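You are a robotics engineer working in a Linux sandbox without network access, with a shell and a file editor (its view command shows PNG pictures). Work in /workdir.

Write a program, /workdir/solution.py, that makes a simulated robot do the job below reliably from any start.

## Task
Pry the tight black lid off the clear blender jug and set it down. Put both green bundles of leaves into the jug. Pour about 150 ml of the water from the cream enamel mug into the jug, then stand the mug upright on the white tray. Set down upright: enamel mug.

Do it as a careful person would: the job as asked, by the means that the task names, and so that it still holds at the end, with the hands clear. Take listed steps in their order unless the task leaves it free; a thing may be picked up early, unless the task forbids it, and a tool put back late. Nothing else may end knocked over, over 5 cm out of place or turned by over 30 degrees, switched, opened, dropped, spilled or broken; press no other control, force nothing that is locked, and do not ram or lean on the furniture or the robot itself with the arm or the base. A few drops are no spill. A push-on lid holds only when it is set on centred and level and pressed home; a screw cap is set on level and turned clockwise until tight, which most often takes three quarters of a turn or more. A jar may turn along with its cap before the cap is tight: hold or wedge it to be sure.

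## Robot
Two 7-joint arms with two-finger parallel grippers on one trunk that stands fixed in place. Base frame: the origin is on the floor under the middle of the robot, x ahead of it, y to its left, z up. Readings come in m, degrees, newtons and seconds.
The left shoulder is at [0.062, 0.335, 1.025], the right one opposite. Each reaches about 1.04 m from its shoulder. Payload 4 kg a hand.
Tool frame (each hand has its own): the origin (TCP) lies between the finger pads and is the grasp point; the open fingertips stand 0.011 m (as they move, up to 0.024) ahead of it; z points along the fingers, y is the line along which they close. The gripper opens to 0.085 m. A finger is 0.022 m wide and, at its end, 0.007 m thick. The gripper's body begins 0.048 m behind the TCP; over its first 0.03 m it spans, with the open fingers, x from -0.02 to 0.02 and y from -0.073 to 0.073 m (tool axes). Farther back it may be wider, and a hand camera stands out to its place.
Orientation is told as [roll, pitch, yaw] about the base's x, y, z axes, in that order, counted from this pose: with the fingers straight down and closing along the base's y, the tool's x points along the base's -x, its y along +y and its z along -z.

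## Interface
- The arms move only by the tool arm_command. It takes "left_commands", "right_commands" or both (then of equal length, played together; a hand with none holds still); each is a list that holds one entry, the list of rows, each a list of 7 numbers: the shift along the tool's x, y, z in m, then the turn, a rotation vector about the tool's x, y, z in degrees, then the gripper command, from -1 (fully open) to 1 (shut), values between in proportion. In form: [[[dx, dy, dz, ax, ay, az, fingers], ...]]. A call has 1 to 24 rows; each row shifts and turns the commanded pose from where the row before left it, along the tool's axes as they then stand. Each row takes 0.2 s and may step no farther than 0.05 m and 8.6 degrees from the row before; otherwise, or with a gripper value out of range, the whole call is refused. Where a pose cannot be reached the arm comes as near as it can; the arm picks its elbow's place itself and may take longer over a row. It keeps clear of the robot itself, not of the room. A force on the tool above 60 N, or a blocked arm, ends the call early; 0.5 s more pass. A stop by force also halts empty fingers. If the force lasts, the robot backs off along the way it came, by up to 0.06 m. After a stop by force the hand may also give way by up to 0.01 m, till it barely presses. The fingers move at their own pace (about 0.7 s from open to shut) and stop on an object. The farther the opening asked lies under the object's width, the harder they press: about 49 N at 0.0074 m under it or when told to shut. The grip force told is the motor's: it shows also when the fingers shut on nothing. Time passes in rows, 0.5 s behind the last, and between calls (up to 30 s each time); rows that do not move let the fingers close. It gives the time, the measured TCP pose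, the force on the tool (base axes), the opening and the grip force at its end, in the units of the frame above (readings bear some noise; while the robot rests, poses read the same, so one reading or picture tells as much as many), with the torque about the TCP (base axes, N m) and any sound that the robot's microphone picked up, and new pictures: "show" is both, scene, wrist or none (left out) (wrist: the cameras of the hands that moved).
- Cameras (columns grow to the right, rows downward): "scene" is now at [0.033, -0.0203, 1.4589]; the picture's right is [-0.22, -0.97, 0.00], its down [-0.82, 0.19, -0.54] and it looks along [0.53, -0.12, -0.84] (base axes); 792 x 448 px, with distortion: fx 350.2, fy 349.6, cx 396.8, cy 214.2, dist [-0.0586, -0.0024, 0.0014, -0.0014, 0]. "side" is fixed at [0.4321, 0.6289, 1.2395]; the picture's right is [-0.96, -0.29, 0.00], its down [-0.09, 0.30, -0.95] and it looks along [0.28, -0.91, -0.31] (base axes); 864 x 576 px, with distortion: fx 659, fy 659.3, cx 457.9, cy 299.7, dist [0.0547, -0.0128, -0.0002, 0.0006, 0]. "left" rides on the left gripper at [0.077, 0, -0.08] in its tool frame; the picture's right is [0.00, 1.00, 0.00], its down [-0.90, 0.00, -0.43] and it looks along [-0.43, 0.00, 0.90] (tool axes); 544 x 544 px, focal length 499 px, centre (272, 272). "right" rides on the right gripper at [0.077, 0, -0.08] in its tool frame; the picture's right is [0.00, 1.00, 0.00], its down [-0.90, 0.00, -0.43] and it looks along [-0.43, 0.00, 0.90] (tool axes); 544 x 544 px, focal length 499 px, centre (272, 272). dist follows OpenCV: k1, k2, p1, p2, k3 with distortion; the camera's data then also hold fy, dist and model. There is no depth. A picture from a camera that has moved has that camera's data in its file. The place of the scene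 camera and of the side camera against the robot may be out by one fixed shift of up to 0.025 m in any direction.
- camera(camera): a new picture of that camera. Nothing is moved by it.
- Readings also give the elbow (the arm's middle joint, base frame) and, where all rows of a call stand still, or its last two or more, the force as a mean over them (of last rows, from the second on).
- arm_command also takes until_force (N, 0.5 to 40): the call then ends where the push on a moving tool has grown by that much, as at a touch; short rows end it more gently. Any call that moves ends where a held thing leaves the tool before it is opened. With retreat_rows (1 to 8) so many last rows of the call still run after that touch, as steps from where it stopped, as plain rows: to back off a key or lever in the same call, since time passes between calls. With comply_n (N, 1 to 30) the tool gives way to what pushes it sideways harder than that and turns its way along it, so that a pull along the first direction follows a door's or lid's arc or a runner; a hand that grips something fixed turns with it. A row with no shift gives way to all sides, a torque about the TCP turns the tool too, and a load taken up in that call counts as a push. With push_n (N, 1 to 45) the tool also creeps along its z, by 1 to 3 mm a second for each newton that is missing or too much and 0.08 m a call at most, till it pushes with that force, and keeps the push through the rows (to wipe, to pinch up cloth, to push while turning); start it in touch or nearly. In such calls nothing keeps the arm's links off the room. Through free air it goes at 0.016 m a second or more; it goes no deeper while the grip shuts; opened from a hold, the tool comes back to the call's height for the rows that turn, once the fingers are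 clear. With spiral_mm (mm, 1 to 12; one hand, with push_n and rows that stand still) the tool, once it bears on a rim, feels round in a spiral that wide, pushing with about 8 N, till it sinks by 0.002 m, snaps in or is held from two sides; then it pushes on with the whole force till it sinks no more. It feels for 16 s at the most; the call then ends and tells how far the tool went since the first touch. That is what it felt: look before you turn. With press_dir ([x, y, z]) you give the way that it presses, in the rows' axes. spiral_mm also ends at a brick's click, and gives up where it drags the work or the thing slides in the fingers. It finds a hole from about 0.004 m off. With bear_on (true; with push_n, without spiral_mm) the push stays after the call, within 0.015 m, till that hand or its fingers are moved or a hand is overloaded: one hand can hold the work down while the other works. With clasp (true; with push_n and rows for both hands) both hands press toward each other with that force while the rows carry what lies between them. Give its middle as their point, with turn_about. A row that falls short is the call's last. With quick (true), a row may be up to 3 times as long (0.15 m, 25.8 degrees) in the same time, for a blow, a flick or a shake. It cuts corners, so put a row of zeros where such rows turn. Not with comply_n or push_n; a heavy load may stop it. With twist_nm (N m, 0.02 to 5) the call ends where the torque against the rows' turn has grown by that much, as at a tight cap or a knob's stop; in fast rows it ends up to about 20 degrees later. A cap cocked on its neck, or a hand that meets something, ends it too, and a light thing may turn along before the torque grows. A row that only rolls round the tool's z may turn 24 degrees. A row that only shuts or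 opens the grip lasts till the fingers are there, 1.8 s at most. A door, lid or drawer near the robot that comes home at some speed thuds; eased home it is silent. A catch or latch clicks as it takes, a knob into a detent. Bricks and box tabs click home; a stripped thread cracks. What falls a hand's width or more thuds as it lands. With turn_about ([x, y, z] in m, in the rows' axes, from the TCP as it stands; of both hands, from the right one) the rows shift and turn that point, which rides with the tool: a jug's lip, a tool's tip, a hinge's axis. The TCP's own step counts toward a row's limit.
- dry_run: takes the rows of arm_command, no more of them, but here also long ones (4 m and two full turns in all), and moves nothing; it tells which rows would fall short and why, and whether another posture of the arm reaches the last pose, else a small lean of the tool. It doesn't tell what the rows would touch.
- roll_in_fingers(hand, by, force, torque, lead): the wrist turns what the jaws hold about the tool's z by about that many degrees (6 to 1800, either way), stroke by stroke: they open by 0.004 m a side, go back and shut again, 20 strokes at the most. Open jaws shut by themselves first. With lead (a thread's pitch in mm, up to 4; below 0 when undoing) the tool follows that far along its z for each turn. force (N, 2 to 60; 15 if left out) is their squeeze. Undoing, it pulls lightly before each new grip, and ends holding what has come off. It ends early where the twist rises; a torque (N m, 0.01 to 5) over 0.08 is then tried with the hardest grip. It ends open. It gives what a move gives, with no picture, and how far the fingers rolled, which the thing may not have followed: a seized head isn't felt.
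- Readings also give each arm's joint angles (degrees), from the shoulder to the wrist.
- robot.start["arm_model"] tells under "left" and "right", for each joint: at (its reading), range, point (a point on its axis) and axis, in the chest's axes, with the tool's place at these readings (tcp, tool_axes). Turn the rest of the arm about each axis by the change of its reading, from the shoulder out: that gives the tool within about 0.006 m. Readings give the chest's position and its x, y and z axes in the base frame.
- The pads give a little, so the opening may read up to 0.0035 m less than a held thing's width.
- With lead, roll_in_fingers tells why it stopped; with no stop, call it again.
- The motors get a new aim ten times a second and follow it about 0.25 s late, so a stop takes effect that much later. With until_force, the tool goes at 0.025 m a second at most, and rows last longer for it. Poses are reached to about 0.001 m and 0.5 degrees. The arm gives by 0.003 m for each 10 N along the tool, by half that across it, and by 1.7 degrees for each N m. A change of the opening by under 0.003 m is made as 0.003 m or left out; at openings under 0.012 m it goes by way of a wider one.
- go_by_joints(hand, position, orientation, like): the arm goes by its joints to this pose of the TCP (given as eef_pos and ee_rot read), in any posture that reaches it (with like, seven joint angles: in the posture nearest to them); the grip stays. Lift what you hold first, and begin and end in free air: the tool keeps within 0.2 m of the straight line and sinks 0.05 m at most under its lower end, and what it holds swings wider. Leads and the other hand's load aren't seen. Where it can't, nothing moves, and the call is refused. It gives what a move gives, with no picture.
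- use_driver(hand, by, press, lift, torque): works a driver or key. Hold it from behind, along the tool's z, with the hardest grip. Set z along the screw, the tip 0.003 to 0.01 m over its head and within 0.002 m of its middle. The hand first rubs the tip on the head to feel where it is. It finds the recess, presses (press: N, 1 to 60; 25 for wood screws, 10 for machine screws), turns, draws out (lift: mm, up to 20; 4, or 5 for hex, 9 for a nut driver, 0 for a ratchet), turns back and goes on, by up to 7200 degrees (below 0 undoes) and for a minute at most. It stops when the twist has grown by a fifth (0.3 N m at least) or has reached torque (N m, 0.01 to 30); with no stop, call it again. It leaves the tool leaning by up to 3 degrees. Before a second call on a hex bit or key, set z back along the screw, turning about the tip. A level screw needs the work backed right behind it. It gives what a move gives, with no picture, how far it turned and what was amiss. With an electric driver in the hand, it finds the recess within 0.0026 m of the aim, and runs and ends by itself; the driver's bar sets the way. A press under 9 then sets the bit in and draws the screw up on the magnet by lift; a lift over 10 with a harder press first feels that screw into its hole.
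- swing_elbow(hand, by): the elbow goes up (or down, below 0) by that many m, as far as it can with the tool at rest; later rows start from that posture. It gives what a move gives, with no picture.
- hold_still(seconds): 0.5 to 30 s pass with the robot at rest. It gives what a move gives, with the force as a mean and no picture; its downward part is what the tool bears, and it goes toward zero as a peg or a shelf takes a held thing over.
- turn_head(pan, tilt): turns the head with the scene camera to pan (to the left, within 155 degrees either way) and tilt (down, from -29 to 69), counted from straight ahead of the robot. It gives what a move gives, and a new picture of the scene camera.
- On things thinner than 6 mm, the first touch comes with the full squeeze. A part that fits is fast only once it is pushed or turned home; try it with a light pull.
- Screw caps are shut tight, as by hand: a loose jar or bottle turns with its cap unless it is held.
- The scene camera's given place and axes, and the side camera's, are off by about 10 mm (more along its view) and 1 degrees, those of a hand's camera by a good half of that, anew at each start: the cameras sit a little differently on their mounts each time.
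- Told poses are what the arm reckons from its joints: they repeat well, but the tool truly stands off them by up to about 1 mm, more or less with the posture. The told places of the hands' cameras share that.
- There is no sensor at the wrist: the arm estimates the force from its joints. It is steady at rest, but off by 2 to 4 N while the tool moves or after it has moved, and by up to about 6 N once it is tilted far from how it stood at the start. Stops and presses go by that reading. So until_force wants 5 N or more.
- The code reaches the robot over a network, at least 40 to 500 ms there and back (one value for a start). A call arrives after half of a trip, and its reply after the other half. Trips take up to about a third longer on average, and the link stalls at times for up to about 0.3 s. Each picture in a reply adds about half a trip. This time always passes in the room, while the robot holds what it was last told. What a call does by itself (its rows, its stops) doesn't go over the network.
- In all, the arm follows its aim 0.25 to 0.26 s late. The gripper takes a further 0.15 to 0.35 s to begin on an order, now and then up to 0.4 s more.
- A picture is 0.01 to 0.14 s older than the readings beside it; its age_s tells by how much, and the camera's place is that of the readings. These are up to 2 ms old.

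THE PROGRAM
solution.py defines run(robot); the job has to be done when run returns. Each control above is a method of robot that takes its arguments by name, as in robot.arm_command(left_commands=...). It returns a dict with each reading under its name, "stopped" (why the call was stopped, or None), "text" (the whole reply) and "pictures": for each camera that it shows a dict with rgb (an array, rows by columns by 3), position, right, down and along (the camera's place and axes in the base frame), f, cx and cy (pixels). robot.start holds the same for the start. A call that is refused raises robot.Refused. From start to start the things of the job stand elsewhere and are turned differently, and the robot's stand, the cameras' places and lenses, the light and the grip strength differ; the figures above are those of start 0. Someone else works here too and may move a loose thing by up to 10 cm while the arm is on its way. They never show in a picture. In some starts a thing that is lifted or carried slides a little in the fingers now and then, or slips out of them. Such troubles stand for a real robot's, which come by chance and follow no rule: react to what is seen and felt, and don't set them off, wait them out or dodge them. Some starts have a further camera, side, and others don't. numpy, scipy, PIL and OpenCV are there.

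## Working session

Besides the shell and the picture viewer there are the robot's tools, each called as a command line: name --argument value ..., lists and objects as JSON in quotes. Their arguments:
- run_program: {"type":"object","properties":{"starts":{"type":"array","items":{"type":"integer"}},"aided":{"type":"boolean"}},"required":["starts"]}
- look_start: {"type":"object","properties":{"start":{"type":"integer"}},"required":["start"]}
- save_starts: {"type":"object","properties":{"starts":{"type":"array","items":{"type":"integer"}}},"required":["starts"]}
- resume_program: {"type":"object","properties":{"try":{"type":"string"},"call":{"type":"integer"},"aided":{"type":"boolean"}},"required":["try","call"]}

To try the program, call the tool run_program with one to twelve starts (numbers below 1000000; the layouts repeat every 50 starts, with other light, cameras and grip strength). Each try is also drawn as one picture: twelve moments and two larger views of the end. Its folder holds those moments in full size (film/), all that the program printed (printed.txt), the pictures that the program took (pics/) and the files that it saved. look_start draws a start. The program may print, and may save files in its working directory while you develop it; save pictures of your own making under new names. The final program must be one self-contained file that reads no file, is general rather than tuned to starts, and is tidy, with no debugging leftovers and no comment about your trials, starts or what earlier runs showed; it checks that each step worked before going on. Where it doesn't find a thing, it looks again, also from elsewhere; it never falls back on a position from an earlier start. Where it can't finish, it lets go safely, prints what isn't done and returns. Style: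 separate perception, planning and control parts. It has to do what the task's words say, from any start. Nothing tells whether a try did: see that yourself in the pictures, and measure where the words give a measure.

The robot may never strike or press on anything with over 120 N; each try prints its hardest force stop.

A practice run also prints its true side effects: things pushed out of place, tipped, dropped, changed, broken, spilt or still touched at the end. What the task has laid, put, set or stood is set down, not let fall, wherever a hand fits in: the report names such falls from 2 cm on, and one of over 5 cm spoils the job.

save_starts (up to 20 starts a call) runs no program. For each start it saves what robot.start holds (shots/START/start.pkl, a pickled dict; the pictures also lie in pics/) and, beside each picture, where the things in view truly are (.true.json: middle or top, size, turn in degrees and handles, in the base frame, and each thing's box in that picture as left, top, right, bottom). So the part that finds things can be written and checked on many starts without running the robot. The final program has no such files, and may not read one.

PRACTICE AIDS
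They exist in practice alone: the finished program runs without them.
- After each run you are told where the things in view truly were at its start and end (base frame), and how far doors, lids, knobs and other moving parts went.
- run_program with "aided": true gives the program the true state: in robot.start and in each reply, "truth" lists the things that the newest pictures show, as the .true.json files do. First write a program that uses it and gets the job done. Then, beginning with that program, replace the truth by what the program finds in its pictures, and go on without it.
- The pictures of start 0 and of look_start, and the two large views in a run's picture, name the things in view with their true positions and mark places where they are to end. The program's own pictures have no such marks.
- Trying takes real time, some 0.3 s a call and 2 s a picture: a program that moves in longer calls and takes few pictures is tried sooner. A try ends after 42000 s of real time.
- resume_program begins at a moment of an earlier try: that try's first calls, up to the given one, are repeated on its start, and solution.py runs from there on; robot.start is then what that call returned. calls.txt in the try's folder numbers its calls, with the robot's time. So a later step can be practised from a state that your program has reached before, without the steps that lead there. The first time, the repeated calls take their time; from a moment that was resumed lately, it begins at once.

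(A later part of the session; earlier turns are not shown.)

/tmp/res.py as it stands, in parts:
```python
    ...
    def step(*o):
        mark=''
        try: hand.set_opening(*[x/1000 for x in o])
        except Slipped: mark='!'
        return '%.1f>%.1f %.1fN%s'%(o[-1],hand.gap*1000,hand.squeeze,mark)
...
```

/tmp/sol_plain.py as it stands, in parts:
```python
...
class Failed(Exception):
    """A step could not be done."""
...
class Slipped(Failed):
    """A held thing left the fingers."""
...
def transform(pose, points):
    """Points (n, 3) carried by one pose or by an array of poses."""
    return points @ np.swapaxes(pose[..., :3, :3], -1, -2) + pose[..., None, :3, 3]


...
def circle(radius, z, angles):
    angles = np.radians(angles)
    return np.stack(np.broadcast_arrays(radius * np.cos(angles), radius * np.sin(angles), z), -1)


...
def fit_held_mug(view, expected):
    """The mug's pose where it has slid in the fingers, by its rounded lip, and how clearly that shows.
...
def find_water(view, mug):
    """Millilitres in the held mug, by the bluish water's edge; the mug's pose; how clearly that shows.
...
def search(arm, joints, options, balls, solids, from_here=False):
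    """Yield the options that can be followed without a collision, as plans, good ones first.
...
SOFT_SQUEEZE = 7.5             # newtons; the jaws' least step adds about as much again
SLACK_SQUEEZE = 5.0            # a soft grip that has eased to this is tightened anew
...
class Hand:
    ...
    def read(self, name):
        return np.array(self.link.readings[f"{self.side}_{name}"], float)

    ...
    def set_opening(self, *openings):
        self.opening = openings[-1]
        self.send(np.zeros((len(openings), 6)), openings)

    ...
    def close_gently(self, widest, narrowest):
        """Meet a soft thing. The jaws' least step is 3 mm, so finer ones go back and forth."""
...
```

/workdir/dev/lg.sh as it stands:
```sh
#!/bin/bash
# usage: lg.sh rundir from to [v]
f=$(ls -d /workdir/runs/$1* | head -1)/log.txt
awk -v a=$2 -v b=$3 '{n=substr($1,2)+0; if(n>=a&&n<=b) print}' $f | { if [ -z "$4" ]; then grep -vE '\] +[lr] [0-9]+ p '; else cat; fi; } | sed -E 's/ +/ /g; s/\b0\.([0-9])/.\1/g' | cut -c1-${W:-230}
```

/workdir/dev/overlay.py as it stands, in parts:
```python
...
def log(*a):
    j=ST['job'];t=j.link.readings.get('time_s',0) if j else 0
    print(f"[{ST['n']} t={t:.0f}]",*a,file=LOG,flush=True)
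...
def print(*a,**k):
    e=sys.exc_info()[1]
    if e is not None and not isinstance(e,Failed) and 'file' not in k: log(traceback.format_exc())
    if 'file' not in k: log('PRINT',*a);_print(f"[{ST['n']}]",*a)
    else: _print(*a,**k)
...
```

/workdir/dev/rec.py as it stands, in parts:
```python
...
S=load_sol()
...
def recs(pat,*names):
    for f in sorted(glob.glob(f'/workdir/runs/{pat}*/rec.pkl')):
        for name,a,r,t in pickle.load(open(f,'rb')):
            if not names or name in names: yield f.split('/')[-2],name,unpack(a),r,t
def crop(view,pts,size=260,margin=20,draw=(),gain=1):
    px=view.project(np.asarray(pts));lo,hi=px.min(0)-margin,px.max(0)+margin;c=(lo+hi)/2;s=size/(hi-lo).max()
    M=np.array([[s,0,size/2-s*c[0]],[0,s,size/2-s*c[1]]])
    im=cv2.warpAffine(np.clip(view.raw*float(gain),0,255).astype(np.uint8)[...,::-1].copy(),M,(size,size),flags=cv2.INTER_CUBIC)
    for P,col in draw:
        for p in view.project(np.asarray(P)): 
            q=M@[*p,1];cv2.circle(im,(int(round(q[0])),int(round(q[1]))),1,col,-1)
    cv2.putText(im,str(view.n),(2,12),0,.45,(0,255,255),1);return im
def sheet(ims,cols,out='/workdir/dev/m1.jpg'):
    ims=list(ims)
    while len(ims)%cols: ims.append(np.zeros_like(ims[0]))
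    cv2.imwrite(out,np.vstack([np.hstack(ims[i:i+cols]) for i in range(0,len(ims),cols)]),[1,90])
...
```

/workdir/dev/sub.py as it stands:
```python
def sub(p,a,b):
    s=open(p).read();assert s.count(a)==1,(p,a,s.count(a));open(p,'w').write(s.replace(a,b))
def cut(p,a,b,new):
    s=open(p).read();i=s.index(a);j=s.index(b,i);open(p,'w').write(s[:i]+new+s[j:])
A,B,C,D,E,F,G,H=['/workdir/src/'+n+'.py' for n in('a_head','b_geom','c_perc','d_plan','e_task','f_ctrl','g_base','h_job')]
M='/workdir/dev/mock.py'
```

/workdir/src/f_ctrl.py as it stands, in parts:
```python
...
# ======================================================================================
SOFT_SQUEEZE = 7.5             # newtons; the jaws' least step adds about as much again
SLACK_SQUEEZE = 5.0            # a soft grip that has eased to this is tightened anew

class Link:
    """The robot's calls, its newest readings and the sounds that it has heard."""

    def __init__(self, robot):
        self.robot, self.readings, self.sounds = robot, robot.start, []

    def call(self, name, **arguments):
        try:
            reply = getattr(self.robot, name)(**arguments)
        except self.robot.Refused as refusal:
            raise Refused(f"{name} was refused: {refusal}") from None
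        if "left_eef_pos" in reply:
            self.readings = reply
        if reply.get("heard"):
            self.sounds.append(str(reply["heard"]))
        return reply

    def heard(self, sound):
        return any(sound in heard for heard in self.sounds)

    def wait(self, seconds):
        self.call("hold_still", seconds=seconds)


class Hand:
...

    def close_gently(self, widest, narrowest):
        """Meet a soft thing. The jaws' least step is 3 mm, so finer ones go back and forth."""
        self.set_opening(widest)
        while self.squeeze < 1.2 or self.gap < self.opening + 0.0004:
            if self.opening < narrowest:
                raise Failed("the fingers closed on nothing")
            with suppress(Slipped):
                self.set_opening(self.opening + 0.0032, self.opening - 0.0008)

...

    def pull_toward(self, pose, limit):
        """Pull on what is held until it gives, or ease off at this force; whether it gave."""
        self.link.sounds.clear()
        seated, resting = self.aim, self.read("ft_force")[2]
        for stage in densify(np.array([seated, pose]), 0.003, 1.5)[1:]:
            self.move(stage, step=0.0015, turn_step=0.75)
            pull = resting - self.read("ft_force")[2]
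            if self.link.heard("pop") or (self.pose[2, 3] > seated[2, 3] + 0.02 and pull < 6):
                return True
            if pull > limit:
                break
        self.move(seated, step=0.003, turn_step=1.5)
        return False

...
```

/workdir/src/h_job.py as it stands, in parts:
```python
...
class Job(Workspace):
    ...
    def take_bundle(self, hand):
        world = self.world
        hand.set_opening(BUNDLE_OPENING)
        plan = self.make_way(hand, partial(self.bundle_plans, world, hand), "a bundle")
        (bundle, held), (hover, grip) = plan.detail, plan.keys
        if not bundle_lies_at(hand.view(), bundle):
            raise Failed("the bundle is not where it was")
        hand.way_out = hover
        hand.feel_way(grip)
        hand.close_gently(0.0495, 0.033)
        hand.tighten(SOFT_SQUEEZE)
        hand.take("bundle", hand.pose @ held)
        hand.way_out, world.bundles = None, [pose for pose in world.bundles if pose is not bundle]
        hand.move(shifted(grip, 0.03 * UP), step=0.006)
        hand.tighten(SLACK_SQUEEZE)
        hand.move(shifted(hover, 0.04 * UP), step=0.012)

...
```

```bash
cd /workdir; d=$(ls -d runs/* | tail -1); echo $d; grep -h TRIAL $d/log.txt | cut -d' ' -f4- | cut -c1-150; tail -2 $d/printed.txt
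```

```text
runs/052_start75
from49 w 45.6 under 4.0 48.6>48.3 0.0N | 41.6>43.9 7.4N | (43.9 7.5N)
from49 w 45.4 under 4.1 48.4>48.3 0.0N | 41.3>43.9 9.4N | (43.9 9.8N)
from49 w 45.9 under 4.2 48.9>49.0 0.1N | 41.6>43.5 11.0N | (43.5 6.0N)
from49 w 44.7 under 4.4 47.7>47.9 0.1N | 40.3>43.2 10.4N | (43.2 10.2N)
from49 w 45.2 under 4.5 48.2>47.9 0.1N | 40.8>43.2 9.1N | (43.2 8.7N)
from49 w 44.9 under 4.6 47.9>47.9 0.0N | 40.3>43.2 10.4N | (43.2 10.7N)
from49 w 45.3 under 4.7 48.3>48.3 0.0N | 40.6>43.2 8.9N | (43.2 9.2N)
from49 w 45.0 under 4.8 48.0>48.3 0.0N | 40.2>43.2 9.7N | (43.2 9.1N)
from49 w 45.0 under 5.0 48.0>47.9 0.0N | 40.1>43.2 10.5N | (43.2 10.6N)
from49 w 45.3 under 5.1 48.3>47.9 0.0N | 40.2>43.2 9.6N | (42.8 10.1N)
from49 w 44.8 under 5.2 47.8>47.9 0.0N | 39.6>42.8 13.0N | (42.8 13.2N)
from49 w 45.4 under 5.3 48.4>49.0 0.0N | 40.1>42.8 10.0N | (42.8 10.3N)
from49 w 44.9 under 5.4 47.9>47.9 0.0N | 39.4>42.8 12.6N | (42.8 12.8N)
from49 w 45.4 under 5.6 48.4>49.0 0.0N | 39.8>42.8 10.7N | (42.8 10.9N)
from49 w 45.0 under 5.7 48.0>47.9 0.0N | 39.3>42.8 14.6N | (42.8 14.2N)
from49 w 45.6 under 5.8 48.6>49.0 0.1N | 39.8>42.8 11.1N | (42.8 10.3N)
from49 w 44.9 under 5.9 47.9>47.9 0.0N | 38.9>42.8 14.0N | (42.8 14.1N)
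from49 w 45.6 under 6.0 48.6>49.0 0.1N | 39.6>42.8 13.3N | (42.8 13.1N)
from49 w 45.4 under 6.2 48.4>48.3 0.0N | 39.3>42.5 15.5N | (42.5 16.4N)
from49 w 45.8 under 6.3 48.8>48.3 0.0N | 39.5>42.8 13.7N | (42.8 13.6N)
from49 w 45.5 under 6.4 48.5>48.3 0.0N | 39.1>42.5 12.9N | (42.5 13.1N)
from49 w 45.1 under 6.5 48.1>48.3 0.0N | 38.6>42.5 17.4N | (42.5 17.6N)
from49 w 46.0 under 6.6 49.0>49.3 0.1N | 39.4>42.8 14.0N | (42.8 13.9N)
from49 w 45.6 under 6.8 48.6>49.0 0.1N | 38.8>42.8 14.2N | (42.8 14.4N)
direct w 45.7 under 4.0 41.7>43.5 5.5N | (43.5 5.0N)
direct w 44.5 under 4.1 40.4>42.8 11.8N | (42.8 11.1N)
direct w 45.0 under 4.2 40.8>43.2 9.1N | (43.2 9.0N)
direct w 45.0 under 4.4 40.6>42.8 9.1N | (43.2 9.0N)
direct w 45.0 under 4.5 40.5>43.2 8.1N | (43.2 7.6N)
direct w 44.7 under 4.6 40.1>42.8 12.0N | (42.8 12.1N)
direct w 45.2 under 4.7 40.5>42.8 9.4N | (42.8 8.9N)
direct w 44.6 under 4.8 39.7>42.8 13.3N | (42.8 13.2N)
direct w 45.4 under 5.0 40.5>43.2 10.2N | (43.2 9.8N)
direct w 45.2 under 5.1 40.1>43.2 10.3N | (43.2 9.4N)
direct w 45.1 under 5.2 39.9>42.8 13.0N | (42.8 12.5N)
direct w 45.3 under 5.3 40.0>42.8 10.3N | (42.8 10.2N)
direct w 44.8 under 5.4 39.4>42.8 12.5N | (42.8 12.6N)
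direct w 45.3 under 5.6 39.8>42.8 9.9N | (42.8 10.1N)
direct w 44.8 under 5.7 39.1>42.8 14.3N | (42.8 14.0N)
direct w 45.6 under 5.8 39.8>42.5 10.5N | (42.5 10.0N)
direct w 44.5 under 5.9 38.6>42.5 16.0N | (42.5 16.8N)
direct w 45.9 under 6.0 39.8>42.8 12.1N | (42.8 12.2N)
direct w 45.2 under 6.2 39.1>42.5 13.7N | (42.5 14.1N)
direct w 45.3 under 6.3 39.0>42.5 16.0N | (42.5 15.6N)
direct w 45.6 under 6.4 39.2>42.8 13.1N | (42.8 13.4N)
direct w 45.5 under 6.5 39.0>42.8 14.3N | (42.8 14.2N)
direct w 45.6 under 6.6 39.0>42.5 15.1N | (42.5 15.2N)
direct w 45.5 under 6.8 38.8>42.5 13.6N | (42.5 13.1N)
```

```bash
cd /workdir; cat > dev/seqs2.py <<'EOF'
import re,glob,sys,numpy as np
rows=[]
for f in sorted(glob.glob('/workdir/runs/0[2-5]*/log.txt')):
    if '/051' in f or '/052' in f: continue
    seq=None;out=[];pl=None
    for l in open(f):
        if '== take_bundle' in l: seq=[];out.append(seq)
        elif '==' in l: seq=None
        m=re.search(r'travel \[\w+, a bundle\].*?z@-?\d+/(\d+)',l)
        if m and seq is not None: seq.append(int(m.group(1)))
        m=re.search(r'\[(\d+) t=(\d+)\] +[lr] (\d+) p .*open (\S+) gap (\S+) (\S+)(.*)',l)
        if m and seq is not None and float(m.group(4))<.0549: seq.append((int(m.group(3)),float(m.group(4))*1000,float(m.group(5))*1000,float(m.group(6)),'left the' in m.group(7)))
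    for k,s in enumerate(out):
        if len(s)>2 and s[-1][0]>2 and not s[-1][4] and s[-1][3]>5:
            o,g,F=s[-1][1:4];rows.append((o+(F-10)/2.7,f.split('/')[-2],k,s[0]))
rows.sort();a=np.array([r[0] for r in rows]);print(len(a),a.round(1));print(rows[:8],rows[-6:])
EOF
python3 dev/seqs2.py; grep -h "broken" -r runs/*/printed.txt | head -3
```

```text
84 [36.7 39.2 39.4 39.6 39.6 39.7 39.8 40.2 40.3 40.4 40.4 40.5 40.5 40.5
 40.7 41.  41.1 41.1 41.1 41.3 41.3 41.5 41.5 41.5 41.5 41.5 41.5 41.6
 41.6 41.7 41.7 41.7 41.8 41.8 41.8 41.9 41.9 41.9 41.9 42.  42.  42.
 42.1 42.1 42.2 42.2 42.2 42.3 42.3 42.4 42.4 42.4 42.4 42.5 42.5 42.5
 42.6 42.6 42.6 42.6 42.7 42.8 42.8 42.8 42.8 42.9 42.9 43.  43.1 43.2
 43.2 43.3 43.3 43.4 43.4 43.4 43.6 43.6 43.6 43.8 44.  44.4 44.5 44.6]
[(36.73703703703704, '050_start75', 3, 60), (39.22222222222222, '046_start50', 2, 59), (39.36666666666666, '050_start69', 2, 31), (39.5962962962963, '028_start8', 1, 59), (39.62222222222222, '046_start58', 0, 54), (39.666666666666664, '044_start18', 1, 49), (39.7962962962963, '044_start3', 1, 60), (40.20740740740741, '028_start4', 0, 72)] [(43.60740740740741, '046_start64', 0, 65), (43.75555555555556, '044_start21', 1, 49), (44.03703703703704, '050_start78', 1, 54), (44.355555555555554, '050_start76', 2, 54), (44.54074074074074, '046_start64', 1, 57), (44.58888888888889, '028_start8', 2, 38)]
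```

```bash
cd /workdir; cat > /tmp/e2.py <<'EOF'
import sys;sys.path.insert(0,'/workdir/dev')
from sub import *
cut(F,'    def close_gently(','    def pull_toward','''    def close_gently(self, opening, narrowest):
        """Close on a soft thing just firmly enough to carry it.

        Jaws that creep up on it may jerk and crush it, so too light a grip is opened and made anew."""
        clear = self.opening
        while opening > narrowest:
            with suppress(Slipped):
                self.set_opening(opening)
            if self.squeeze > LEAST_SQUEEZE:
                return
            opening -= (SOFT_SQUEEZE - self.squeeze) / SOFT_STIFFNESS
            with suppress(Slipped):
                self.set_opening(clear)
        raise Failed("the fingers closed on nothing")

    def tighten(self):
        """Take up a soft grip that has eased, by the jaws' least step."""
        while self.squeeze < SLACK_SQUEEZE:
            if not self.grips_something:
                raise Slipped("it is not between the fingers")
            self.set_opening(self.opening - 0.0031)

''')
cut(F,'SOFT_SQUEEZE = 7.5','\n\nclass Link','''SOFT_SQUEEZE, LEAST_SQUEEZE, SLACK_SQUEEZE = 12.0, 7.0, 5.0      # newtons, on a bundle
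SOFT_STIFFNESS = 2700.0        # newtons for each metre that the jaws are told to close on it
''')
sub(H,'''        hand.close_gently(0.0495, 0.033)
        hand.tighten(SOFT_SQUEEZE)
''','''        hand.close_gently(0.0413, 0.03)
''')
s=open(H).read();s=s.replace('hand.tighten(SLACK_SQUEEZE)','hand.tighten()');open(H,'w').write(s)
EOF
python3 /tmp/e2.py; W=200 bash dev/lg.sh 050_start79 40 125 v | grep -vE 'find_|place to|workable' | cut -c1-175 | head -100
```

```text
[41 t=85] travel [left, the jug's handle] -> plan c=.40 [P(.566,-.319,.877 x@-68 z@-68/20), P(.590,-.380,.853 x@-68 z@-68/20)] q=[ 44. 60. 0. 84. 38. -39. -23.] cpu .2
[42 t=87] travel [right, the lid] -> plan c=.10 [P(.554,-.508,1.047 x@45 z@45/62), P(.577,-.485,.986 x@45 z@45/62), P(.570,-.478,1.011 x@51 z@24/60), P(.570,-.478,1.031 x@51 z
[44 t=91] l 14 p [ .5893 -.3787 .8536] F [2.1, -.2, -.1] open .0420 gap .0424 .0 
[45 t=92] TRUTH blender lid [ .577 -.48 .964 81. 1. ]
[45 t=92] l 1 p [ .5893 -.379 .8541] F [1.3, -1.7, .8] open .0030 gap .0148 44.3 
[47 t=93] r 1 p [ .5502 -.5052 1.0479] F [2.5, -1.3, .2] open .0620 gap .0624 .0 
[48 t=97] r 14 p [ .5736 -.4821 .9856] F [3.3, -.1, -.2] open .0620 gap .0624 .0 
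[49 t=98] r 1 p [ .5737 -.4824 .9857] F [2.6, .2, .0] open .0270 gap .0377 38.4 
[50 t=99] r 2 p [ .5728 -.4814 .9863] F [2.3, .7, -4.6] open .0270 gap .0377 38.0 
[51 t=100] r 2 p [ .5719 -.4806 .9882] F [2.5, .0, -8.0] open .0270 gap .0377 39.1 
[52 t=102] TRUTH blender jug [ .584 -.457 .858 81. 3. ] blender lid [ .576 -.476 .969 81. 3. ]
[52 t=102] r 2 p [ .5713 -.4792 .9906] F [.6, .2, -8.7] open .0270 gap .0377 38.9 
[53 t=102] r 2 p [ .5707 -.4786 .9928] F [.6, 2.0, -10.1] open .0270 gap .0377 38.7 
[54 t=104] TRUTH blender jug [ .584 -.458 .862 81. 4. ] blender lid [ .574 -.476 .973 81. 4. ]
[54 t=104] r 2 p [ .5696 -.4777 .995 ] F [1.0, 2.6, -11.5] open .0270 gap .0377 38.5 
[55 t=105] TRUTH blender lid [ .574 -.475 .976 81. 5. ]
[55 t=105] r 2 p [ .5687 -.4764 .9973] F [.7, 2.5, -11.2] open .0270 gap .0377 38.3 
[56 t=106] TRUTH blender jug [ .584 -.459 .866 82. 6. ]
[56 t=106] r 2 p [ .5678 -.4756 .9993] F [-.1, 3.4, -12.3] open .0270 gap .0377 38.7 
[57 t=107] TRUTH blender lid [ .573 -.473 .979 81. 7. ]
[57 t=107] r 2 p [ .5673 -.4742 1.0012] F [-1.1, 3.5, -11.8] open .0270 gap .0377 38.6 
[58 t=108] TRUTH blender jug [ .585 -.46 .869 82. 8. ]
[58 t=108] r 2 p [ .5665 -.4728 1.003 ] F [.8, 4.6, -13.1] open .0270 gap .0377 38.4 
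[59 t=109] TRUTH blender jug [ .584 -.461 .873 83. 8. ] blender lid [ .571 -.471 .985 81. 9. ]
[59 t=109] r 2 p [ .5649 -.4721 1.0072] F [.7, 5.5, -15.3] open .0270 gap .0377 38.6 
[60 t=112] TRUTH blender jug [ .583 -.458 .855 84. 2. ] blender lid [ .578 -.48 .966 81. 2. ]
[60 t=112] r 10 p [ .5738 -.4828 .9886] F [-.2, 5.9, -8.6] open .0270 gap .0377 38.5 
[60 t=112] PRINT pry_lid: the lid did not come off
[60 t=112] == recover
[62 t=115] TRUTH blender lid [ .58 -.477 .965 82. 2. ]
[62 t=115] r 1 p [ .5738 -.4833 .9895] F [3.9, -.2, -.3] open .0597 gap .0601 .2 
[63 t=116] TRUTH blender jug [ .586 -.456 .854 84. 2. ]
[63 t=116] r 6 p [ .5529 -.5087 1.0474] F [2.3, 1.6, -1.3] open .0597 gap .0601 .1 
[64 t=118] TRUTH blender jug [ .59 -.458 .853 85. 0. ] blender lid [ .587 -.481 .963 82. 0. ]
[64 t=118] l 1 p [ .5895 -.3785 .8543] F [1.8, -.5, -1.0] open .0368 gap .0368 .0 
[65 t=120] l 6 p [ .5659 -.3185 .878 ] F [1.5, -.7, .6] open .0368 gap .0368 .0 
[65 t=120] == pry_lid
[67 t=126] r 1 p [ .553 -.5084 1.0473] F [3.2, .2, .1] open .0850 gap .0853 .1 
[71 t=133] l 1 p [.4197 .3998 1.1198] F [-1.4, -1.9, -1.3] open .0420 gap .042 .0 
[72 t=135] r 1 p [ .4204 -.2501 1.1204] F [2.5, .0, -1.5] open .0620 gap .062 .1 
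[73 t=140] travel [left, the jug's handle] -> plan c=.49 [P(.568,-.319,.897 x@-66 z@-66/20), P(.595,-.379,.873 x@-66 z@-66/20)] q=[ 44. 57. 0. 85. 36. -36. -22.] cpu .4
[74 t=142] travel [right, the lid] -> plan c=.11 [P(.552,-.490,1.047 x@15 z@15/62), P(.584,-.481,.986 x@15 z@15/62), P(.581,-.472,1.011 x@21 z@-6/60), P(.581,-.472,1.031 x@21 
[76 t=146] l 14 p [ .5935 -.3792 .8734] F [1.5, -.8, 2.0] open .0420 gap .042 .0 
[77 t=147] l 1 p [ .5931 -.3793 .8737] F [1.8, -.8, 1.6] open .0030 gap .0148 43.6 
[79 t=148] r 1 p [ .5488 -.4898 1.0476] F [1.6, -.5, -.7] open .0620 gap .062 .1 
[80 t=152] r 14 p [ .5803 -.4814 .9857] F [.3, -.4, .0] open .0620 gap .062 .1 
[81 t=153] r 1 p [ .5802 -.4818 .9862] F [-.4, -1.8, 1.1] open .0270 gap .0379 40.9 
[82 t=154] r 2 p [ .5804 -.48 .9865] F [.5, -2.1, -2.3] open .0270 gap .0379 40.7 
[83 t=155] TRUTH blender lid [ .585 -.478 .967 81. 2. ]
[83 t=155] r 2 p [ .58 -.479 .9888] F [.7, -.8, -5.6] open .0270 gap .0379 40.4 
[84 t=156] TRUTH blender jug [ .591 -.458 .858 84. 3. ]
[84 t=156] r 2 p [ .5801 -.4775 .9913] F [-.1, -.2, -8.3] open .0270 gap .0379 40.7 
[85 t=157] TRUTH blender lid [ .585 -.477 .972 81. 4. ]
[85 t=157] r 2 p [ .5794 -.4766 .9938] F [1.3, 1.1, -8.1] open .0270 gap .0379 40.5 
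[86 t=158] TRUTH blender jug [ .592 -.46 .862 84. 5. ]
[86 t=158] r 2 p [ .5787 -.4754 .9957] F [-1.5, -.4, -10.4] open .0270 gap .0379 40.2 
[87 t=159] TRUTH blender lid [ .584 -.475 .975 81. 5. ]
[87 t=159] r 2 p [ .5786 -.4738 .9977] F [-1.0, 1.7, -10.7] open .0270 gap .0379 40.7 
[88 t=160] TRUTH blender jug [ .592 -.461 .865 84. 6. ]
[88 t=160] r 2 p [ .5778 -.4719 .9998] F [-1.3, 1.8, -10.3] open .0270 gap .0379 40.9 
[89 t=162] TRUTH blender lid [ .584 -.472 .979 82. 7. ]
[89 t=162] r 2 p [ .5776 -.4704 1.0018] F [-1.0, 1.5, -12.7] open .0270 gap .0379 41.7 
[90 t=162] TRUTH blender jug [ .592 -.462 .869 84. 8. ]
[90 t=162] r 2 p [ .5772 -.4693 1.0038] F [-2.0, 3.0, -9.2] open .0270 gap .0379 41.1 
[91 t=164] TRUTH blender lid [ .583 -.47 .984 82. 9. ]
[91 t=164] r 2 p [ .5769 -.4676 1.0063] F [-2.1, 1.8, -12.2] open .0270 gap .0379 41.1 
[92 t=166] TRUTH blender jug [ .592 -.459 .854 87. 3. ] blender lid [ .586 -.481 .965 82. 2. ]
[92 t=166] r 10 p [ .5807 -.4818 .9883] F [1.6, 1.3, 1.4] open .0270 gap .0379 41.0 
[92 t=166] PRINT pry_lid: the lid did not come off
[92 t=166] == recover
[94 t=169] r 1 p [ .5794 -.4819 .9854] F [1.0, -1.7, .3] open .0599 gap .0603 .1 
[95 t=172] TRUTH blender lid [ .589 -.479 .965 82. 2. ]
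[95 t=172] r 6 p [ .5516 -.4893 1.0476] F [1.8, .1, -1.3] open .0599 gap .0603 .1 
[96 t=173] TRUTH blender jug [ .598 -.459 .853 89. 0. ] blender lid [ .598 -.482 .963 84. 0. ]
[96 t=173] l 1 p [ .5939 -.3792 .8738] F [1.5, .0, 1.0] open .0368 gap .0368 .1 
[97 t=175] l 6 p [ .5687 -.3184 .8975] F [2.6, -1.1, -3.0] open .0368 gap .0368 .0 
[97 t=175] == pry_lid
[100 t=183] r 1 p [ .5518 -.4888 1.0475] F [2.3, .3, .2] open .0850 gap .0853 .1 
[104 t=194] l 1 p [.42 .25 1.1199] F [.4, .6, -1.9] open .0420 gap .042 .2 
[105 t=196] r 1 p [ .4201 -.2499 1.1204] F [.6, -1.2, .6] open .0620 gap .0624 .0 
[107 t=203] travel [left, the jug's handle] -> plan c=.61 [P(.568,-.323,.897 x@-62 z@-62/20), P(.599,-.381,.873 x@-62 z@-62/20)] q=[ 47. 57. -0. 86. 26. -35. -16.] cpu .6
[110 t=209] travel [right, the lid] -> plan c=.16 [P(.567,-.463,1.047 x@-30 z@-30/62), P(.595,-.479,.986 x@-30 z@-30/62), P(.600,-.471,1.011 x@-24 z@-51/60), P(.600,-.471,1.03
[112 t=212] l 14 p [ .5968 -.3805 .8732] F [-.6, .0, .4] open .0420 gap .042 .1 
[113 t=214] TRUTH blender lid [ .595 -.482 .964 82. 1. ]
[113 t=214] l 1 p [ .5965 -.3803 .8747] F [1.3, -1.6, 1.2] open .0030 gap .0148 43.6 
[115 t=215] r 1 p [ .5621 -.4627 1.0474] F [2.3, .3, .4] open .0620 gap .0624 .1 
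[116 t=219] r 14 p [ .5909 -.4787 .9851] F [.7, -1.1, 1.1] open .0620 gap .0624 .1 
[117 t=220] r 1 p [ .5906 -.4786 .9856] F [.6, -2.0, 1.3] open .0270 gap .0379 39.9 
[118 t=221] r 2 p [ .5911 -.4776 .9855] F [-.1, -1.1, -3.7] open .0270 gap .0379 40.1 
[119 t=222] TRUTH blender jug [ .598 -.459 .856 88. 1. ] blender lid [ .596 -.48 .967 83. 1. ]
[119 t=222] r 2 p [ .5918 -.4764 .9885] F [.4, -.2, -7.2] open .0270 gap .0379 40.0 
[120 t=223] TRUTH blender lid [ .597 -.479 .97 83. 2. ]
[120 t=223] r 2 p [ .5924 -.4757 .9911] F [1.1, .1, -8.8] open .0270 gap .0379 40.1 
[121 t=224] TRUTH blender jug [ .599 -.46 .86 87. 3. ]
[121 t=224] r 2 p [ .5927 -.4751 .9933] F [-.7, 1.2, -11.0] open .0270 gap .0379 40.2 
[122 t=225] TRUTH blender lid [ .597 -.478 .974 82. 3. ]
[122 t=225] r 2 p [ .5933 -.4736 .9956] F [-.2, 1.1, -11.4] open .0270 gap .0379 40.5 
[123 t=226] TRUTH blender jug [ .599 -.462 .864 88. 4. ]
[123 t=226] r 2 p [ .5937 -.4725 .998 ] F [-2.3, .6, -10.3] open .0270 gap .0384 40.5 
[124 t=228] TRUTH blender jug [ .6 -.459 .854 89. 3. ] blender lid [ .596 -.478 .981 83. 7. ]
```

```bash
cd /workdir; cat > dev/pries.py <<'EOF'
import re,glob,sys,numpy as np
w=lambda a:(a+180)%360-180
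rows=[]
for f in sorted(glob.glob('/workdir/runs/0[2-9]*/log.txt')):
    yaw=None;cur=None
    for l in open(f):
        m=re.search(r'blender jug \[([^\]]*)\]',l)
        if m:
            v=[float(x) for x in m.group(1).split()]
            if cur is None: yaw=v[3]
            else: cur['tilt']=max(cur['tilt'],v[4])
        m=re.search(r"travel \[left, the jug's handle\].*?z@(-?\d+)/(\d+)",l)
        if m: la=int(m.group(1))
        m=re.search(r'travel \[right, the lid\].*?P\(.*?P\(([-.\d]+),([-.\d]+),.*?P\(([-.\d]+),([-.\d]+),',l)
        if m and l.count('P(')>=4:
            a=[float(x) for x in m.groups()];cur=dict(edge=w(np.degrees(np.arctan2(a[1]-a[3],a[0]-a[2]))-yaw),swing=w(la-yaw-180),n=0,F=0,tilt=0,run=f.split('/')[-2],F0=None)
        m=re.search(r' r (\d+) p .*F \[([^\]]*)\] open 0.0270',l)
        if m and cur is not None:
            Fz=float(m.group(2).split(',')[2])
            if cur['F0'] is None: cur['F0']=Fz
            else: cur['n']+=1;cur['F']=max(cur['F'],cur['F0']-Fz)
        if cur is not None and (('pop' in l and ' r ' in l) or 'PRINT' in l):
            cur['end']='pop' if 'pop' in l else l.split('PRINT')[1].strip()[:40];rows.append(cur);cur=None
for r in sorted(rows,key=lambda r:abs(r['edge'])): print('edge %4.0f swing %4.0f n %2d F %4.1f tilt %.0f %s %s'%tuple(r[k] for k in('edge','swing','n','F','tilt','end','run')))
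EOF
python3 dev/pries.py
```

```text
edge  -39 swing   75 n  4 F 13.7 tilt 3 pop 044_start1
edge  -48 swing   59 n  4 F 13.2 tilt 3 pop 046_start60
edge  -68 swing   75 n  3 F 11.3 tilt 3 pop 050_start75
edge   71 swing   14 n  3 F  9.1 tilt 0 pop 044_start21
edge   80 swing   29 n  2 F  5.7 tilt 0 pop 046_start50
edge  -90 swing   29 n  5 F 11.8 tilt 3 pop 046_start59
edge   97 swing  -72 n  6 F 13.8 tilt 4 pop 050_start76
edge  -98 swing   30 n  3 F  8.2 tilt 0 pop 050_start70
edge -100 swing   30 n  5 F 13.7 tilt 3 pop 050_start100
edge  100 swing   46 n  2 F  6.1 tilt 2 pop 044_start5
edge -104 swing   30 n  7 F 13.7 tilt 4 pop 046_start66
edge -105 swing   30 n  6 F 12.7 tilt 4 pop 050_start73
edge -108 swing   45 n  9 F 14.3 tilt 7 pop 046_start54
edge -115 swing   15 n  7 F 12.0 tilt 4 pop 050_start72
edge  126 swing    0 n  5 F 10.0 tilt 2 pop 044_start18
edge -127 swing   30 n 11 F 15.3 tilt 8 pry_lid: the lid did not come off 050_start79
edge  128 swing   -1 n  7 F  9.9 tilt 3 pop 050_start69
edge  130 swing  -30 n  7 F 11.2 tilt 4 pop 044_start3
edge -143 swing   15 n  4 F  8.9 tilt 2 pop 044_start2
edge -146 swing   14 n  5 F  9.0 tilt 2 pop 046_start67
edge  146 swing  -13 n  4 F  7.8 tilt 2 pop 050_start74
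edge  146 swing   15 n  5 F  9.6 tilt 2 pop 050_start77
edge  149 swing   29 n  7 F 12.7 tilt 4 pop 050_start79
edge -150 swing   14 n  7 F 10.2 tilt 4 pop 050_start117
edge  151 swing  -30 n  8 F 13.3 tilt 6 pop 050_start78
edge -157 swing   29 n 11 F 13.8 tilt 8 pry_lid: the lid did not come off 050_start79
edge -158 swing   15 n  4 F  8.4 tilt 2 pop 046_start62
edge -159 swing   15 n  6 F 11.3 tilt 4 pop 046_start63
edge  161 swing  -14 n 10 F 11.7 tilt 7 pop 046_start64
edge -169 swing   15 n  9 F 12.2 tilt 5 pop 044_start6
edge  176 swing  -15 n  4 F  7.6 tilt 2 pop 044_start15
edge  177 swing  -27 n  4 F  9.6 tilt 2 pop 046_start57
edge -178 swing  -16 n  8 F 10.0 tilt 5 pop 046_start61
edge  180 swing  -15 n  9 F 12.2 tilt 5 pop 046_start58
```

```bash
cd /workdir; W=200 bash dev/lg.sh 050_start79 228 257 v | grep -vE 'find_(rim|handle|leaves)|place to|workable' | cut -c1-150; echo; W=200 bash dev/lg.sh 050_start117 160 222 | grep -vE 'find_(rim|handle|leaves)|place to|workable' | cut -c1-170
```

```text
[230 t=478] travel [left, the mug] -> plan c=8.22 [P(.542,.213,.839 x@23 z@22/15), P(.618,.244,.817 x@23 z@22/15)] q=[ 48. 61. 0. 130. -68. -78. -10.]
[232 t=480] l 1 p [.5415 .2126 .8391] F [-.3, -1.5, -.4] open .0850 gap .0853 .2 
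[233 t=484] l 18 p [.6169 .2439 .8165] F [-1.1, -1.9, -2.7] open .0850 gap .0853 .0 
[234 t=485] l 1 p [.6171 .244 .8166] F [-1.2, -.3, -2.0] open .0710 gap .0741 17.3 
[235 t=487] TRUTH enamel cup [.634 .246 .826 0. 0. ]
[235 t=487] l 5 p [.6172 .2442 .8372] F [-.8, -1.6, -6.3] open .0710 gap .0741 18.1 
[237 t=490] fit_held_mug [view237, P(.621,.246,.780 x@-0 z@23/-90)] -> [P(.623,.247,.781 x@-0 z@23/-90), .7238]
[237 t=490] find_water [view237, P(.623,.247,.781 x@-0 z@23/-90)] -> [203.4, P(.619,.244,.781 x@-0 z@26/-87), .5261]
[237 t=490] measure_water [] -> 203.4 cpu .7
[237 t=490] reach pour plan c=6.13 [P(.617,.244,.837 x@23 z@22/15), P(.617,.244,1.041 x@23 z@22/15), P(.590,-.505,1.041 x@-46 z@-45/11), P(.582,-.513,
[238 t=496] TRUTH enamel cup [ .629 .092 1.022 -13. 4. ]
[238 t=496] l 24 p [.6118 .0944 1.0405] F [.5, -1.1, -4.8] open .0710 gap .0741 18.0 
[239 t=502] TRUTH enamel cup [ .613 -.277 1.024 -46. 6. ]
[239 t=502] l 24 p [ .5992 -.2657 1.0415] F [1.8, -1.6, -2.6] open .0710 gap .0741 17.7 
[240 t=507] TRUTH enamel cup [ .599 -.521 1.018 -67. 7. ]
[240 t=507] l 16 p [ .5902 -.5053 1.0356] F [.8, -2.0, -4.0] open .0710 gap .0741 18.1 
[241 t=509] TRUTH enamel cup [ .599 -.521 1.015 -67. 7. ]
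[242 t=509] fit_held_mug [view242, P(.593,-.509,.977 x@-67 z@-45/-89)] -> [P(.596,-.510,.970 x@-67 z@-45/-89), .4827]
[242 t=509] find_water [view242, P(.596,-.510,.970 x@-67 z@-45/-89)] -> [190.6, P(.598,-.511,.970 x@-67 z@158/-89), .6572]
[242 t=509] measure_water [] -> 190.6 cpu .6
[243 t=509] == tip_mug
[244 t=516] TRUTH bundle [ .627 -.481 .902 -52. 106. ] enamel cup [ .587 -.522 1.011 -54. 64. ]
[244 t=516] l 24 p [ .5894 -.4988 1.0144] F [.7, 9.0, -4.5] open .0710 gap .0741 17.6 
[245 t=518] TRUTH enamel cup [ .588 -.523 1.035 -51. 73. ]
[245 t=518] l 5 p [ .5907 -.5001 1.0349] F [3.0, 1.2, -2.3] open .0710 gap .0741 17.9 
[246 t=521] TRUTH enamel cup [ .587 -.523 1.032 -51. 73. ]
[247 t=525] TRUTH enamel cup [ .593 -.517 1.035 -68. 13. ]
[247 t=525] l 16 p [ .5871 -.5031 1.0501] F [2.0, -.4, -1.6] open .0710 gap .0741 17.6 
[249 t=528] fit_held_mug [view249, P(.594,-.508,.987 x@-67 z@-56/-90)] -> [P(.593,-.507,.986 x@-67 z@-56/-90), .4481]
[249 t=528] find_water [view249, P(.593,-.507,.986 x@-67 z@-56/-90)] -> [70.62, P(.596,-.511,.987 x@-67 z@128/-88), .6541]
[249 t=528] measure_water [] -> 70.62 cpu .6
[250 t=528] == tip_mug
[251 t=535] TRUTH enamel cup [ .588 -.521 1.03 -41. 75. ]
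[251 t=535] l 24 p [ .5897 -.5004 1.0293] F [1.5, -1.9, .7] open .0710 gap .0741 18.2 
[252 t=536] l 2 p [ .5917 -.4991 1.0293] F [3.0, -2.1, -.7] open .0710 gap .0741 17.9 
[254 t=544] TRUTH enamel cup [ .592 -.517 1.034 -68. 11. ]
[254 t=544] l 16 p [ .587 -.5039 1.05 ] F [.4, .3, -2.9] open .0710 gap .0741 17.5 
[256 t=547] fit_held_mug [view256, P(.593,-.510,.986 x@-67 z@-21/-90)] -> [P(.587,-.505,.990 x@-67 z@-21/-90), .4285]
[256 t=547] find_water [view256, P(.587,-.505,.990 x@-67 z@-21/-90)] -> [36.59, P(.595,-.511,.990 x@-67 z@142/-84), .6068]
[256 t=547] measure_water [] -> 36.59 cpu .6
[256 t=547] PRINT Poured about 167 ml.
[256 t=547] == stand_mug
[256 t=547] reach the tray plan c=1.22 [P(.586,-.503,1.049 x@-46 z@-45/16), P(.586,-.503,1.049 x@-46 z@-45/16), P(.699,-.079,1.050 x@-14 z@-15/22), P(
[257 t=554] TRUTH enamel cup [ .681 -.187 1.035 -45. 6. ]
[257 t=554] l 24 p [ .6721 -.1781 1.0514] F [1.3, -.6, -2.7] open .0710 gap .0741 17.8 

[164 t=385] TRUTH enamel cup [ .74 .217 .825 -133. 0. ]
[166 t=388] fit_held_mug [view166, P(.749,.227,.780 x@-133 z@-66/-90)] -> [P(.751,.227,.780 x@-133 z@-66/-90), .6173]
[166 t=388] find_water [view166, P(.751,.227,.780 x@-133 z@-66/-90)] -> [198.3, P(.752,.227,.780 x@-133 z@-177/-89), .7307]
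[166 t=388] measure_water [] -> 198.3 cpu .6
[166 t=388] reach pour plan c=5.70 [P(.746,.226,.850 x@25 z@24/30), P(.746,.226,1.085 x@25 z@24/30), P(.599,-.383,1.085 x@-30 z@-30/31), P(.595,-.386,1.096 x@-5 z@-47/38)
[167 t=395] TRUTH enamel cup [ .71 .102 1.059 -144. 0. ]
[168 t=402] TRUTH enamel cup [ .623 -.239 1.052 -175. 3. ]
[169 t=404] TRUTH enamel cup [ .588 -.382 1.048 173. 4. ]
[171 t=407] fit_held_mug [view171, P(.602,-.385,1.016 x@173 z@137/-90)] -> [P(.604,-.387,1.003 x@173 z@137/-90), .4562]
[171 t=407] find_water [view171, P(.604,-.387,1.003 x@173 z@137/-90)] -> [207.6, P(.603,-.387,1.003 x@173 z@51/-90), .7285]
[171 t=407] measure_water [] -> 207.6 cpu .7
[172 t=407] == tip_mug
[172 t=407] PRINT pour_water: the mug has slid too far in the fingers
[172 t=407] == recover
[173 t=410] == put_back
[174 t=416] TRUTH enamel cup [ .671 -.054 1.048 -158. 4. ]
[175 t=422] TRUTH enamel cup [ .741 .217 .974 -133. 5. ]
[176 t=424] TRUTH enamel cup [ .741 .217 .844 -133. 5. ]
[177 t=428] TRUTH enamel cup [ .74 .216 .806 -133. 3. ]
[179 t=431] TRUTH enamel cup [ .742 .217 .805 -134. 0. ]
[180 t=433] == pour_water
[198 t=483] == take_mug
[202 t=506] travel [left, the mug] -> plan c=8.03 [P(.677,.203,.873 x@17 z@17/30), P(.748,.224,.830 x@17 z@17/30)] q=[ 30. 46. 0. 113. -59. -47. 21.] None cpu .8
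[207 t=515] TRUTH enamel cup [ .742 .216 .825 -134. 0. ]
[209 t=518] fit_held_mug [view209, P(.752,.227,.780 x@-133 z@28/-90)] -> [P(.754,.226,.780 x@-133 z@28/-90), .6123]
[209 t=518] find_water [view209, P(.754,.226,.780 x@-133 z@28/-90)] -> [200.8, P(.754,.226,.780 x@-133 z@81/-90), .7284]
[209 t=518] measure_water [] -> 200.8 cpu .7
[209 t=518] reach pour plan c=5.83 [P(.749,.226,.850 x@17 z@17/30), P(.749,.226,1.085 x@17 z@17/30), P(.599,-.384,1.085 x@-31 z@-30/30), P(.596,-.386,1.096 x@-5 z@-46/38)
[210 t=526] TRUTH enamel cup [ .713 .101 1.059 -144. 0. ]
[211 t=531] TRUTH enamel cup [ .625 -.242 1.058 -171. 1. ]
[212 t=534] TRUTH enamel cup [ .589 -.385 1.058 178. 1. ]
[214 t=537] fit_held_mug [view214, P(.604,-.387,1.013 x@180 z@177/-90)] -> [P(.604,-.388,1.013 x@180 z@177/-90), .6241]
[214 t=537] find_water [view214, P(.604,-.388,1.013 x@180 z@177/-90)] -> [199.1, P(.605,-.389,1.013 x@180 z@140/-89), .7374]
[214 t=537] measure_water [] -> 199.1 cpu .7
[215 t=537] == tip_mug
[216 t=544] TRUTH enamel cup [ .58 -.39 1.059 155. 65. ]
[217 t=546] TRUTH enamel cup [ .583 -.387 1.061 146. 73. ]
[219 t=553] TRUTH enamel cup [ .589 -.382 1.057 174. 1. ]
[221 t=556] fit_held_mug [view221, P(.605,-.387,1.014 x@-180 z@164/-90)] -> [P(.604,-.387,1.013 x@-180 z@164/-90), .6188]
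[221 t=556] find_water [view221, P(.604,-.387,1.013 x@-180 z@164/-90)] -> [56.16, P(.605,-.386,1.013 x@-180 z@-156/-89), .6605]
[221 t=556] measure_water [] -> 56.16 cpu .6
[221 t=556] PRINT Poured about 142 ml.
[221 t=556] == stand_mug
[221 t=556] reach the tray plan c=1.11 [P(.599,-.382,1.085 x@-31 z@-30/30), P(.599,-.382,1.085 x@-31 z@-30/30), P(.671,.012,1.085 x@-0 z@0/31), P(.671,.012,.847 x@-0 z@0/
[222 t=563] TRUTH enamel cup [ .65 -.051 1.058 -160. 1. ]
```

```bash
cd /workdir; cat > dev/wt4.py <<'EOF'
import sys;sys.path.insert(0,'/workdir/dev')
from rec import *
ims=[]
for pat in sys.argv[1].split(','):
  for run,name,a,r,t in recs(pat,'fit_held_mug'):
    v,mug=a;k=[k for k in t if 'enamel' in k];m=t[k[0]] if k else np.zeros(5)
    out=[]
    for it in range(4):
        mug,c=S.fit_held_mug(v,mug);ml,mug,cw=S.find_water(v,mug)
        mid=S.transform(mug,np.array([[.014,0,.045]]))[0]
        out.append('%.0fml t%.1f c%.2f/%.2f dz%.1f'%(ml,np.degrees(np.arccos(mug[2,2])),c,cw,1000*(mid[2]-m[2])))
    print(run[4:],v.n,'true tilt %.0f'%m[4],' | '.join(out))
    rim=S.transform(mug,S.circle(.0385,.0885,np.arange(0,360,10)));lev=S.transform(mug,np.array([[0,0,.003+ml/4254]]))+S.circle(.0368,0,np.arange(0,360,10))
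    ims.append(crop(v,rim,400,8,[(rim,(0,0,255)),(lev,(0,255,0))],min(200/np.percentile(v.raw,95),2.5)))
sheet(ims[:4],2)
EOF
python3 dev/wt4.py 050_start79,046_start50,050_start117,046_start63,046_start58
```

```text
start79 237 true tilt 0 203ml t3.4 c0.72/0.53 dz-1.0 | 197ml t1.6 c0.60/0.55 dz0.6 | 198ml t2.6 c0.72/0.55 dz-0.0 | 198ml t2.2 c0.68/0.55 dz0.1
start79 242 true tilt 7 191ml t0.7 c0.48/0.66 dz0.2 | 190ml t3.8 c0.53/0.65 dz1.2 | 192ml t5.8 c0.68/0.65 dz1.9 | 193ml t6.6 c0.75/0.66 dz1.2
start79 249 true tilt 13 71ml t2.5 c0.45/0.65 dz-2.9 | 57ml t8.0 c0.44/0.63 dz1.0 | 54ml t11.1 c0.57/0.65 dz2.2 | 58ml t11.6 c0.62/0.66 dz1.5
start79 256 true tilt 11 37ml t5.7 c0.43/0.61 dz2.1 | 38ml t9.1 c0.58/0.64 dz2.2 | 42ml t9.6 c0.63/0.66 dz1.3 | 42ml t9.9 c0.62/0.66 dz1.3
start50 197 true tilt 1 199ml t0.9 c0.59/0.78 dz1.5 | 201ml t0.8 c0.59/0.78 dz1.1 | 201ml t0.8 c0.59/0.78 dz1.1 | 201ml t0.8 c0.59/0.78 dz1.1
start50 201 true tilt 1 200ml t0.3 c0.55/0.77 dz2.3 | 200ml t0.5 c0.54/0.77 dz2.3 | 200ml t0.5 c0.54/0.77 dz2.3 | 200ml t0.5 c0.54/0.77 dz2.3
start50 209 true tilt 11 59ml t7.8 c0.46/0.64 dz2.1 | 63ml t10.1 c0.54/0.70 dz0.8 | 61ml t11.4 c0.56/0.70 dz0.9 | 60ml t11.9 c0.57/0.71 dz0.8
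start50 217 true tilt 6 46ml t4.6 c0.47/0.72 dz1.6 | 45ml t5.9 c0.48/0.74 dz1.5 | 45ml t6.4 c0.49/0.75 dz1.4 | 45ml t6.5 c0.49/0.75 dz1.4
start50 225 true tilt 5 36ml t3.5 c0.48/0.72 dz1.8 | 35ml t4.6 c0.50/0.74 dz1.9 | 36ml t4.8 c0.50/0.74 dz1.7 | 35ml t5.0 c0.50/0.74 dz1.9
start50 260 true tilt 0 35ml t0.4 c0.56/0.75 dz0.8 | 34ml t0.7 c0.56/0.75 dz0.7 | 34ml t0.7 c0.56/0.75 dz0.7 | 34ml t0.7 c0.56/0.75 dz0.7
start117 166 true tilt 0 198ml t0.5 c0.62/0.73 dz0.3 | 200ml t0.5 c0.62/0.73 dz0.1 | 201ml t0.5 c0.62/0.73 dz0.1 | 200ml t0.6 c0.62/0.73 dz0.1
start117 171 true tilt 4 208ml t0.3 c0.46/0.73 dz0.0 | 207ml t0.4 c0.46/0.73 dz0.2 | 207ml t0.4 c0.46/0.73 dz0.2 | 207ml t0.4 c0.46/0.73 dz0.2
start117 209 true tilt 0 201ml t0.3 c0.61/0.73 dz0.1 | 200ml t0.4 c0.61/0.73 dz0.2 | 201ml t0.4 c0.61/0.73 dz0.1 | 200ml t0.4 c0.61/0.73 dz0.2
start117 214 true tilt 1 199ml t0.6 c0.62/0.74 dz-0.1 | 199ml t0.7 c0.62/0.74 dz-0.1 | 200ml t0.6 c0.62/0.74 dz-0.1 | 199ml t0.7 c0.62/0.74 dz-0.1
start117 221 true tilt 1 56ml t0.8 c0.62/0.66 dz0.8 | 58ml t0.9 c0.62/0.66 dz0.6 | 56ml t0.9 c0.62/0.66 dz0.6 | 58ml t1.0 c0.62/0.66 dz0.6
start63 204 true tilt 0 198ml t2.4 c0.35/0.65 dz-0.3 | 197ml t6.4 c0.38/0.64 dz-1.2 | 192ml t7.6 c0.35/0.66 dz-0.1 | 193ml t12.9 c0.33/0.63 dz-1.7
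start63 209 true tilt 4 194ml t1.1 c0.41/0.67 dz2.0 | 201ml t13.3 c0.44/0.49 dz-2.9 | 185ml t28.5 c0.28/0.41 dz-2.6 | 155ml t28.4 c0.19/0.28 dz-1.8
start63 217 true tilt 5 70ml t0.6 c0.45/0.57 dz0.0 | 71ml t2.0 c0.45/0.57 dz-0.7 | 72ml t4.6 c0.44/0.56 dz-1.7 | 71ml t7.0 c0.41/0.56 dz-2.4
start63 224 true tilt 6 54ml t0.2 c0.42/0.56 dz-1.2 | 57ml t1.4 c0.44/0.56 dz-2.0 | 57ml t3.0 c0.43/0.55 dz-2.6 | 56ml t4.7 c0.40/0.55 dz-3.2
start58 199 true tilt 0 195ml t0.7 c0.67/0.57 dz-0.1 | 194ml t2.1 c0.66/0.58 dz-0.3 | 194ml t1.9 c0.60/0.58 dz-0.3 | 194ml t2.1 c0.62/0.58 dz-0.5
start58 233 true tilt 1 182ml t1.5 c0.62/0.62 dz0.1 | 183ml t1.2 c0.60/0.62 dz-0.3 | 184ml t1.5 c0.61/0.62 dz-0.3 | 184ml t1.2 c0.60/0.62 dz-0.3
start58 238 true tilt 0 185ml t0.1 c0.66/0.64 dz1.1 | 185ml t0.2 c0.66/0.64 dz0.9 | 185ml t0.4 c0.65/0.64 dz1.0 | 185ml t0.4 c0.64/0.64 dz0.8
start58 246 true tilt 2 49ml t2.3 c0.58/0.57 dz1.2 | 51ml t2.5 c0.67/0.58 dz0.6 | 51ml t2.5 c0.66/0.58 dz0.6 | 51ml t2.5 c0.66/0.58 dz0.6
```

View /workdir/dev/m1.jpg

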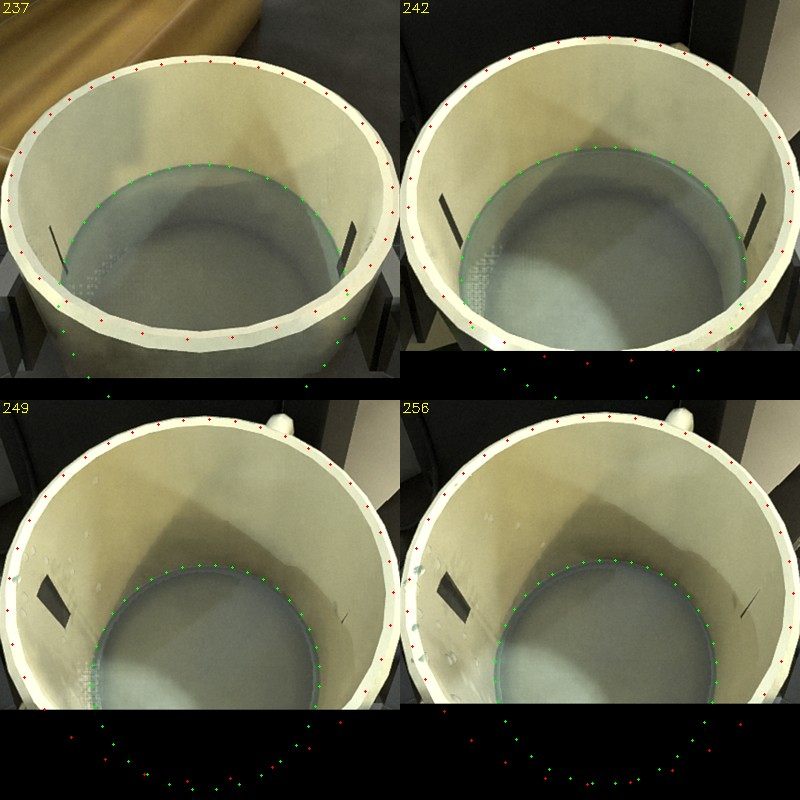

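```bash
cd /workdir; sed -e 's/for it in range(4)/for it in range(1)/' dev/wt4.py > /tmp/wt5.py; python3 /tmp/wt5.py 046_start63; grep -E "fit_mount|a mug|the mug\]" runs/046_start63/log.txt | cut -c1-220
```

```text
start63 204 true tilt 0 198ml t2.4 c0.35/0.65 dz-0.3
start63 209 true tilt 4 194ml t1.1 c0.41/0.67 dz2.0
start63 217 true tilt 5 70ml t0.6 c0.45/0.57 dz0.0
start63 224 true tilt 6 54ml t0.2 c0.42/0.56 dz-1.2
[197 t=478]   travel [left, the mug] -> plan c=3.47 [P(0.517,0.132,0.839 x@24 z@24/15), P(0.592,0.166,0.817 x@24 z@24/15)] q=[ 60.  60.   0. 119. -84. -75.   0.] None cpu 0.6
```

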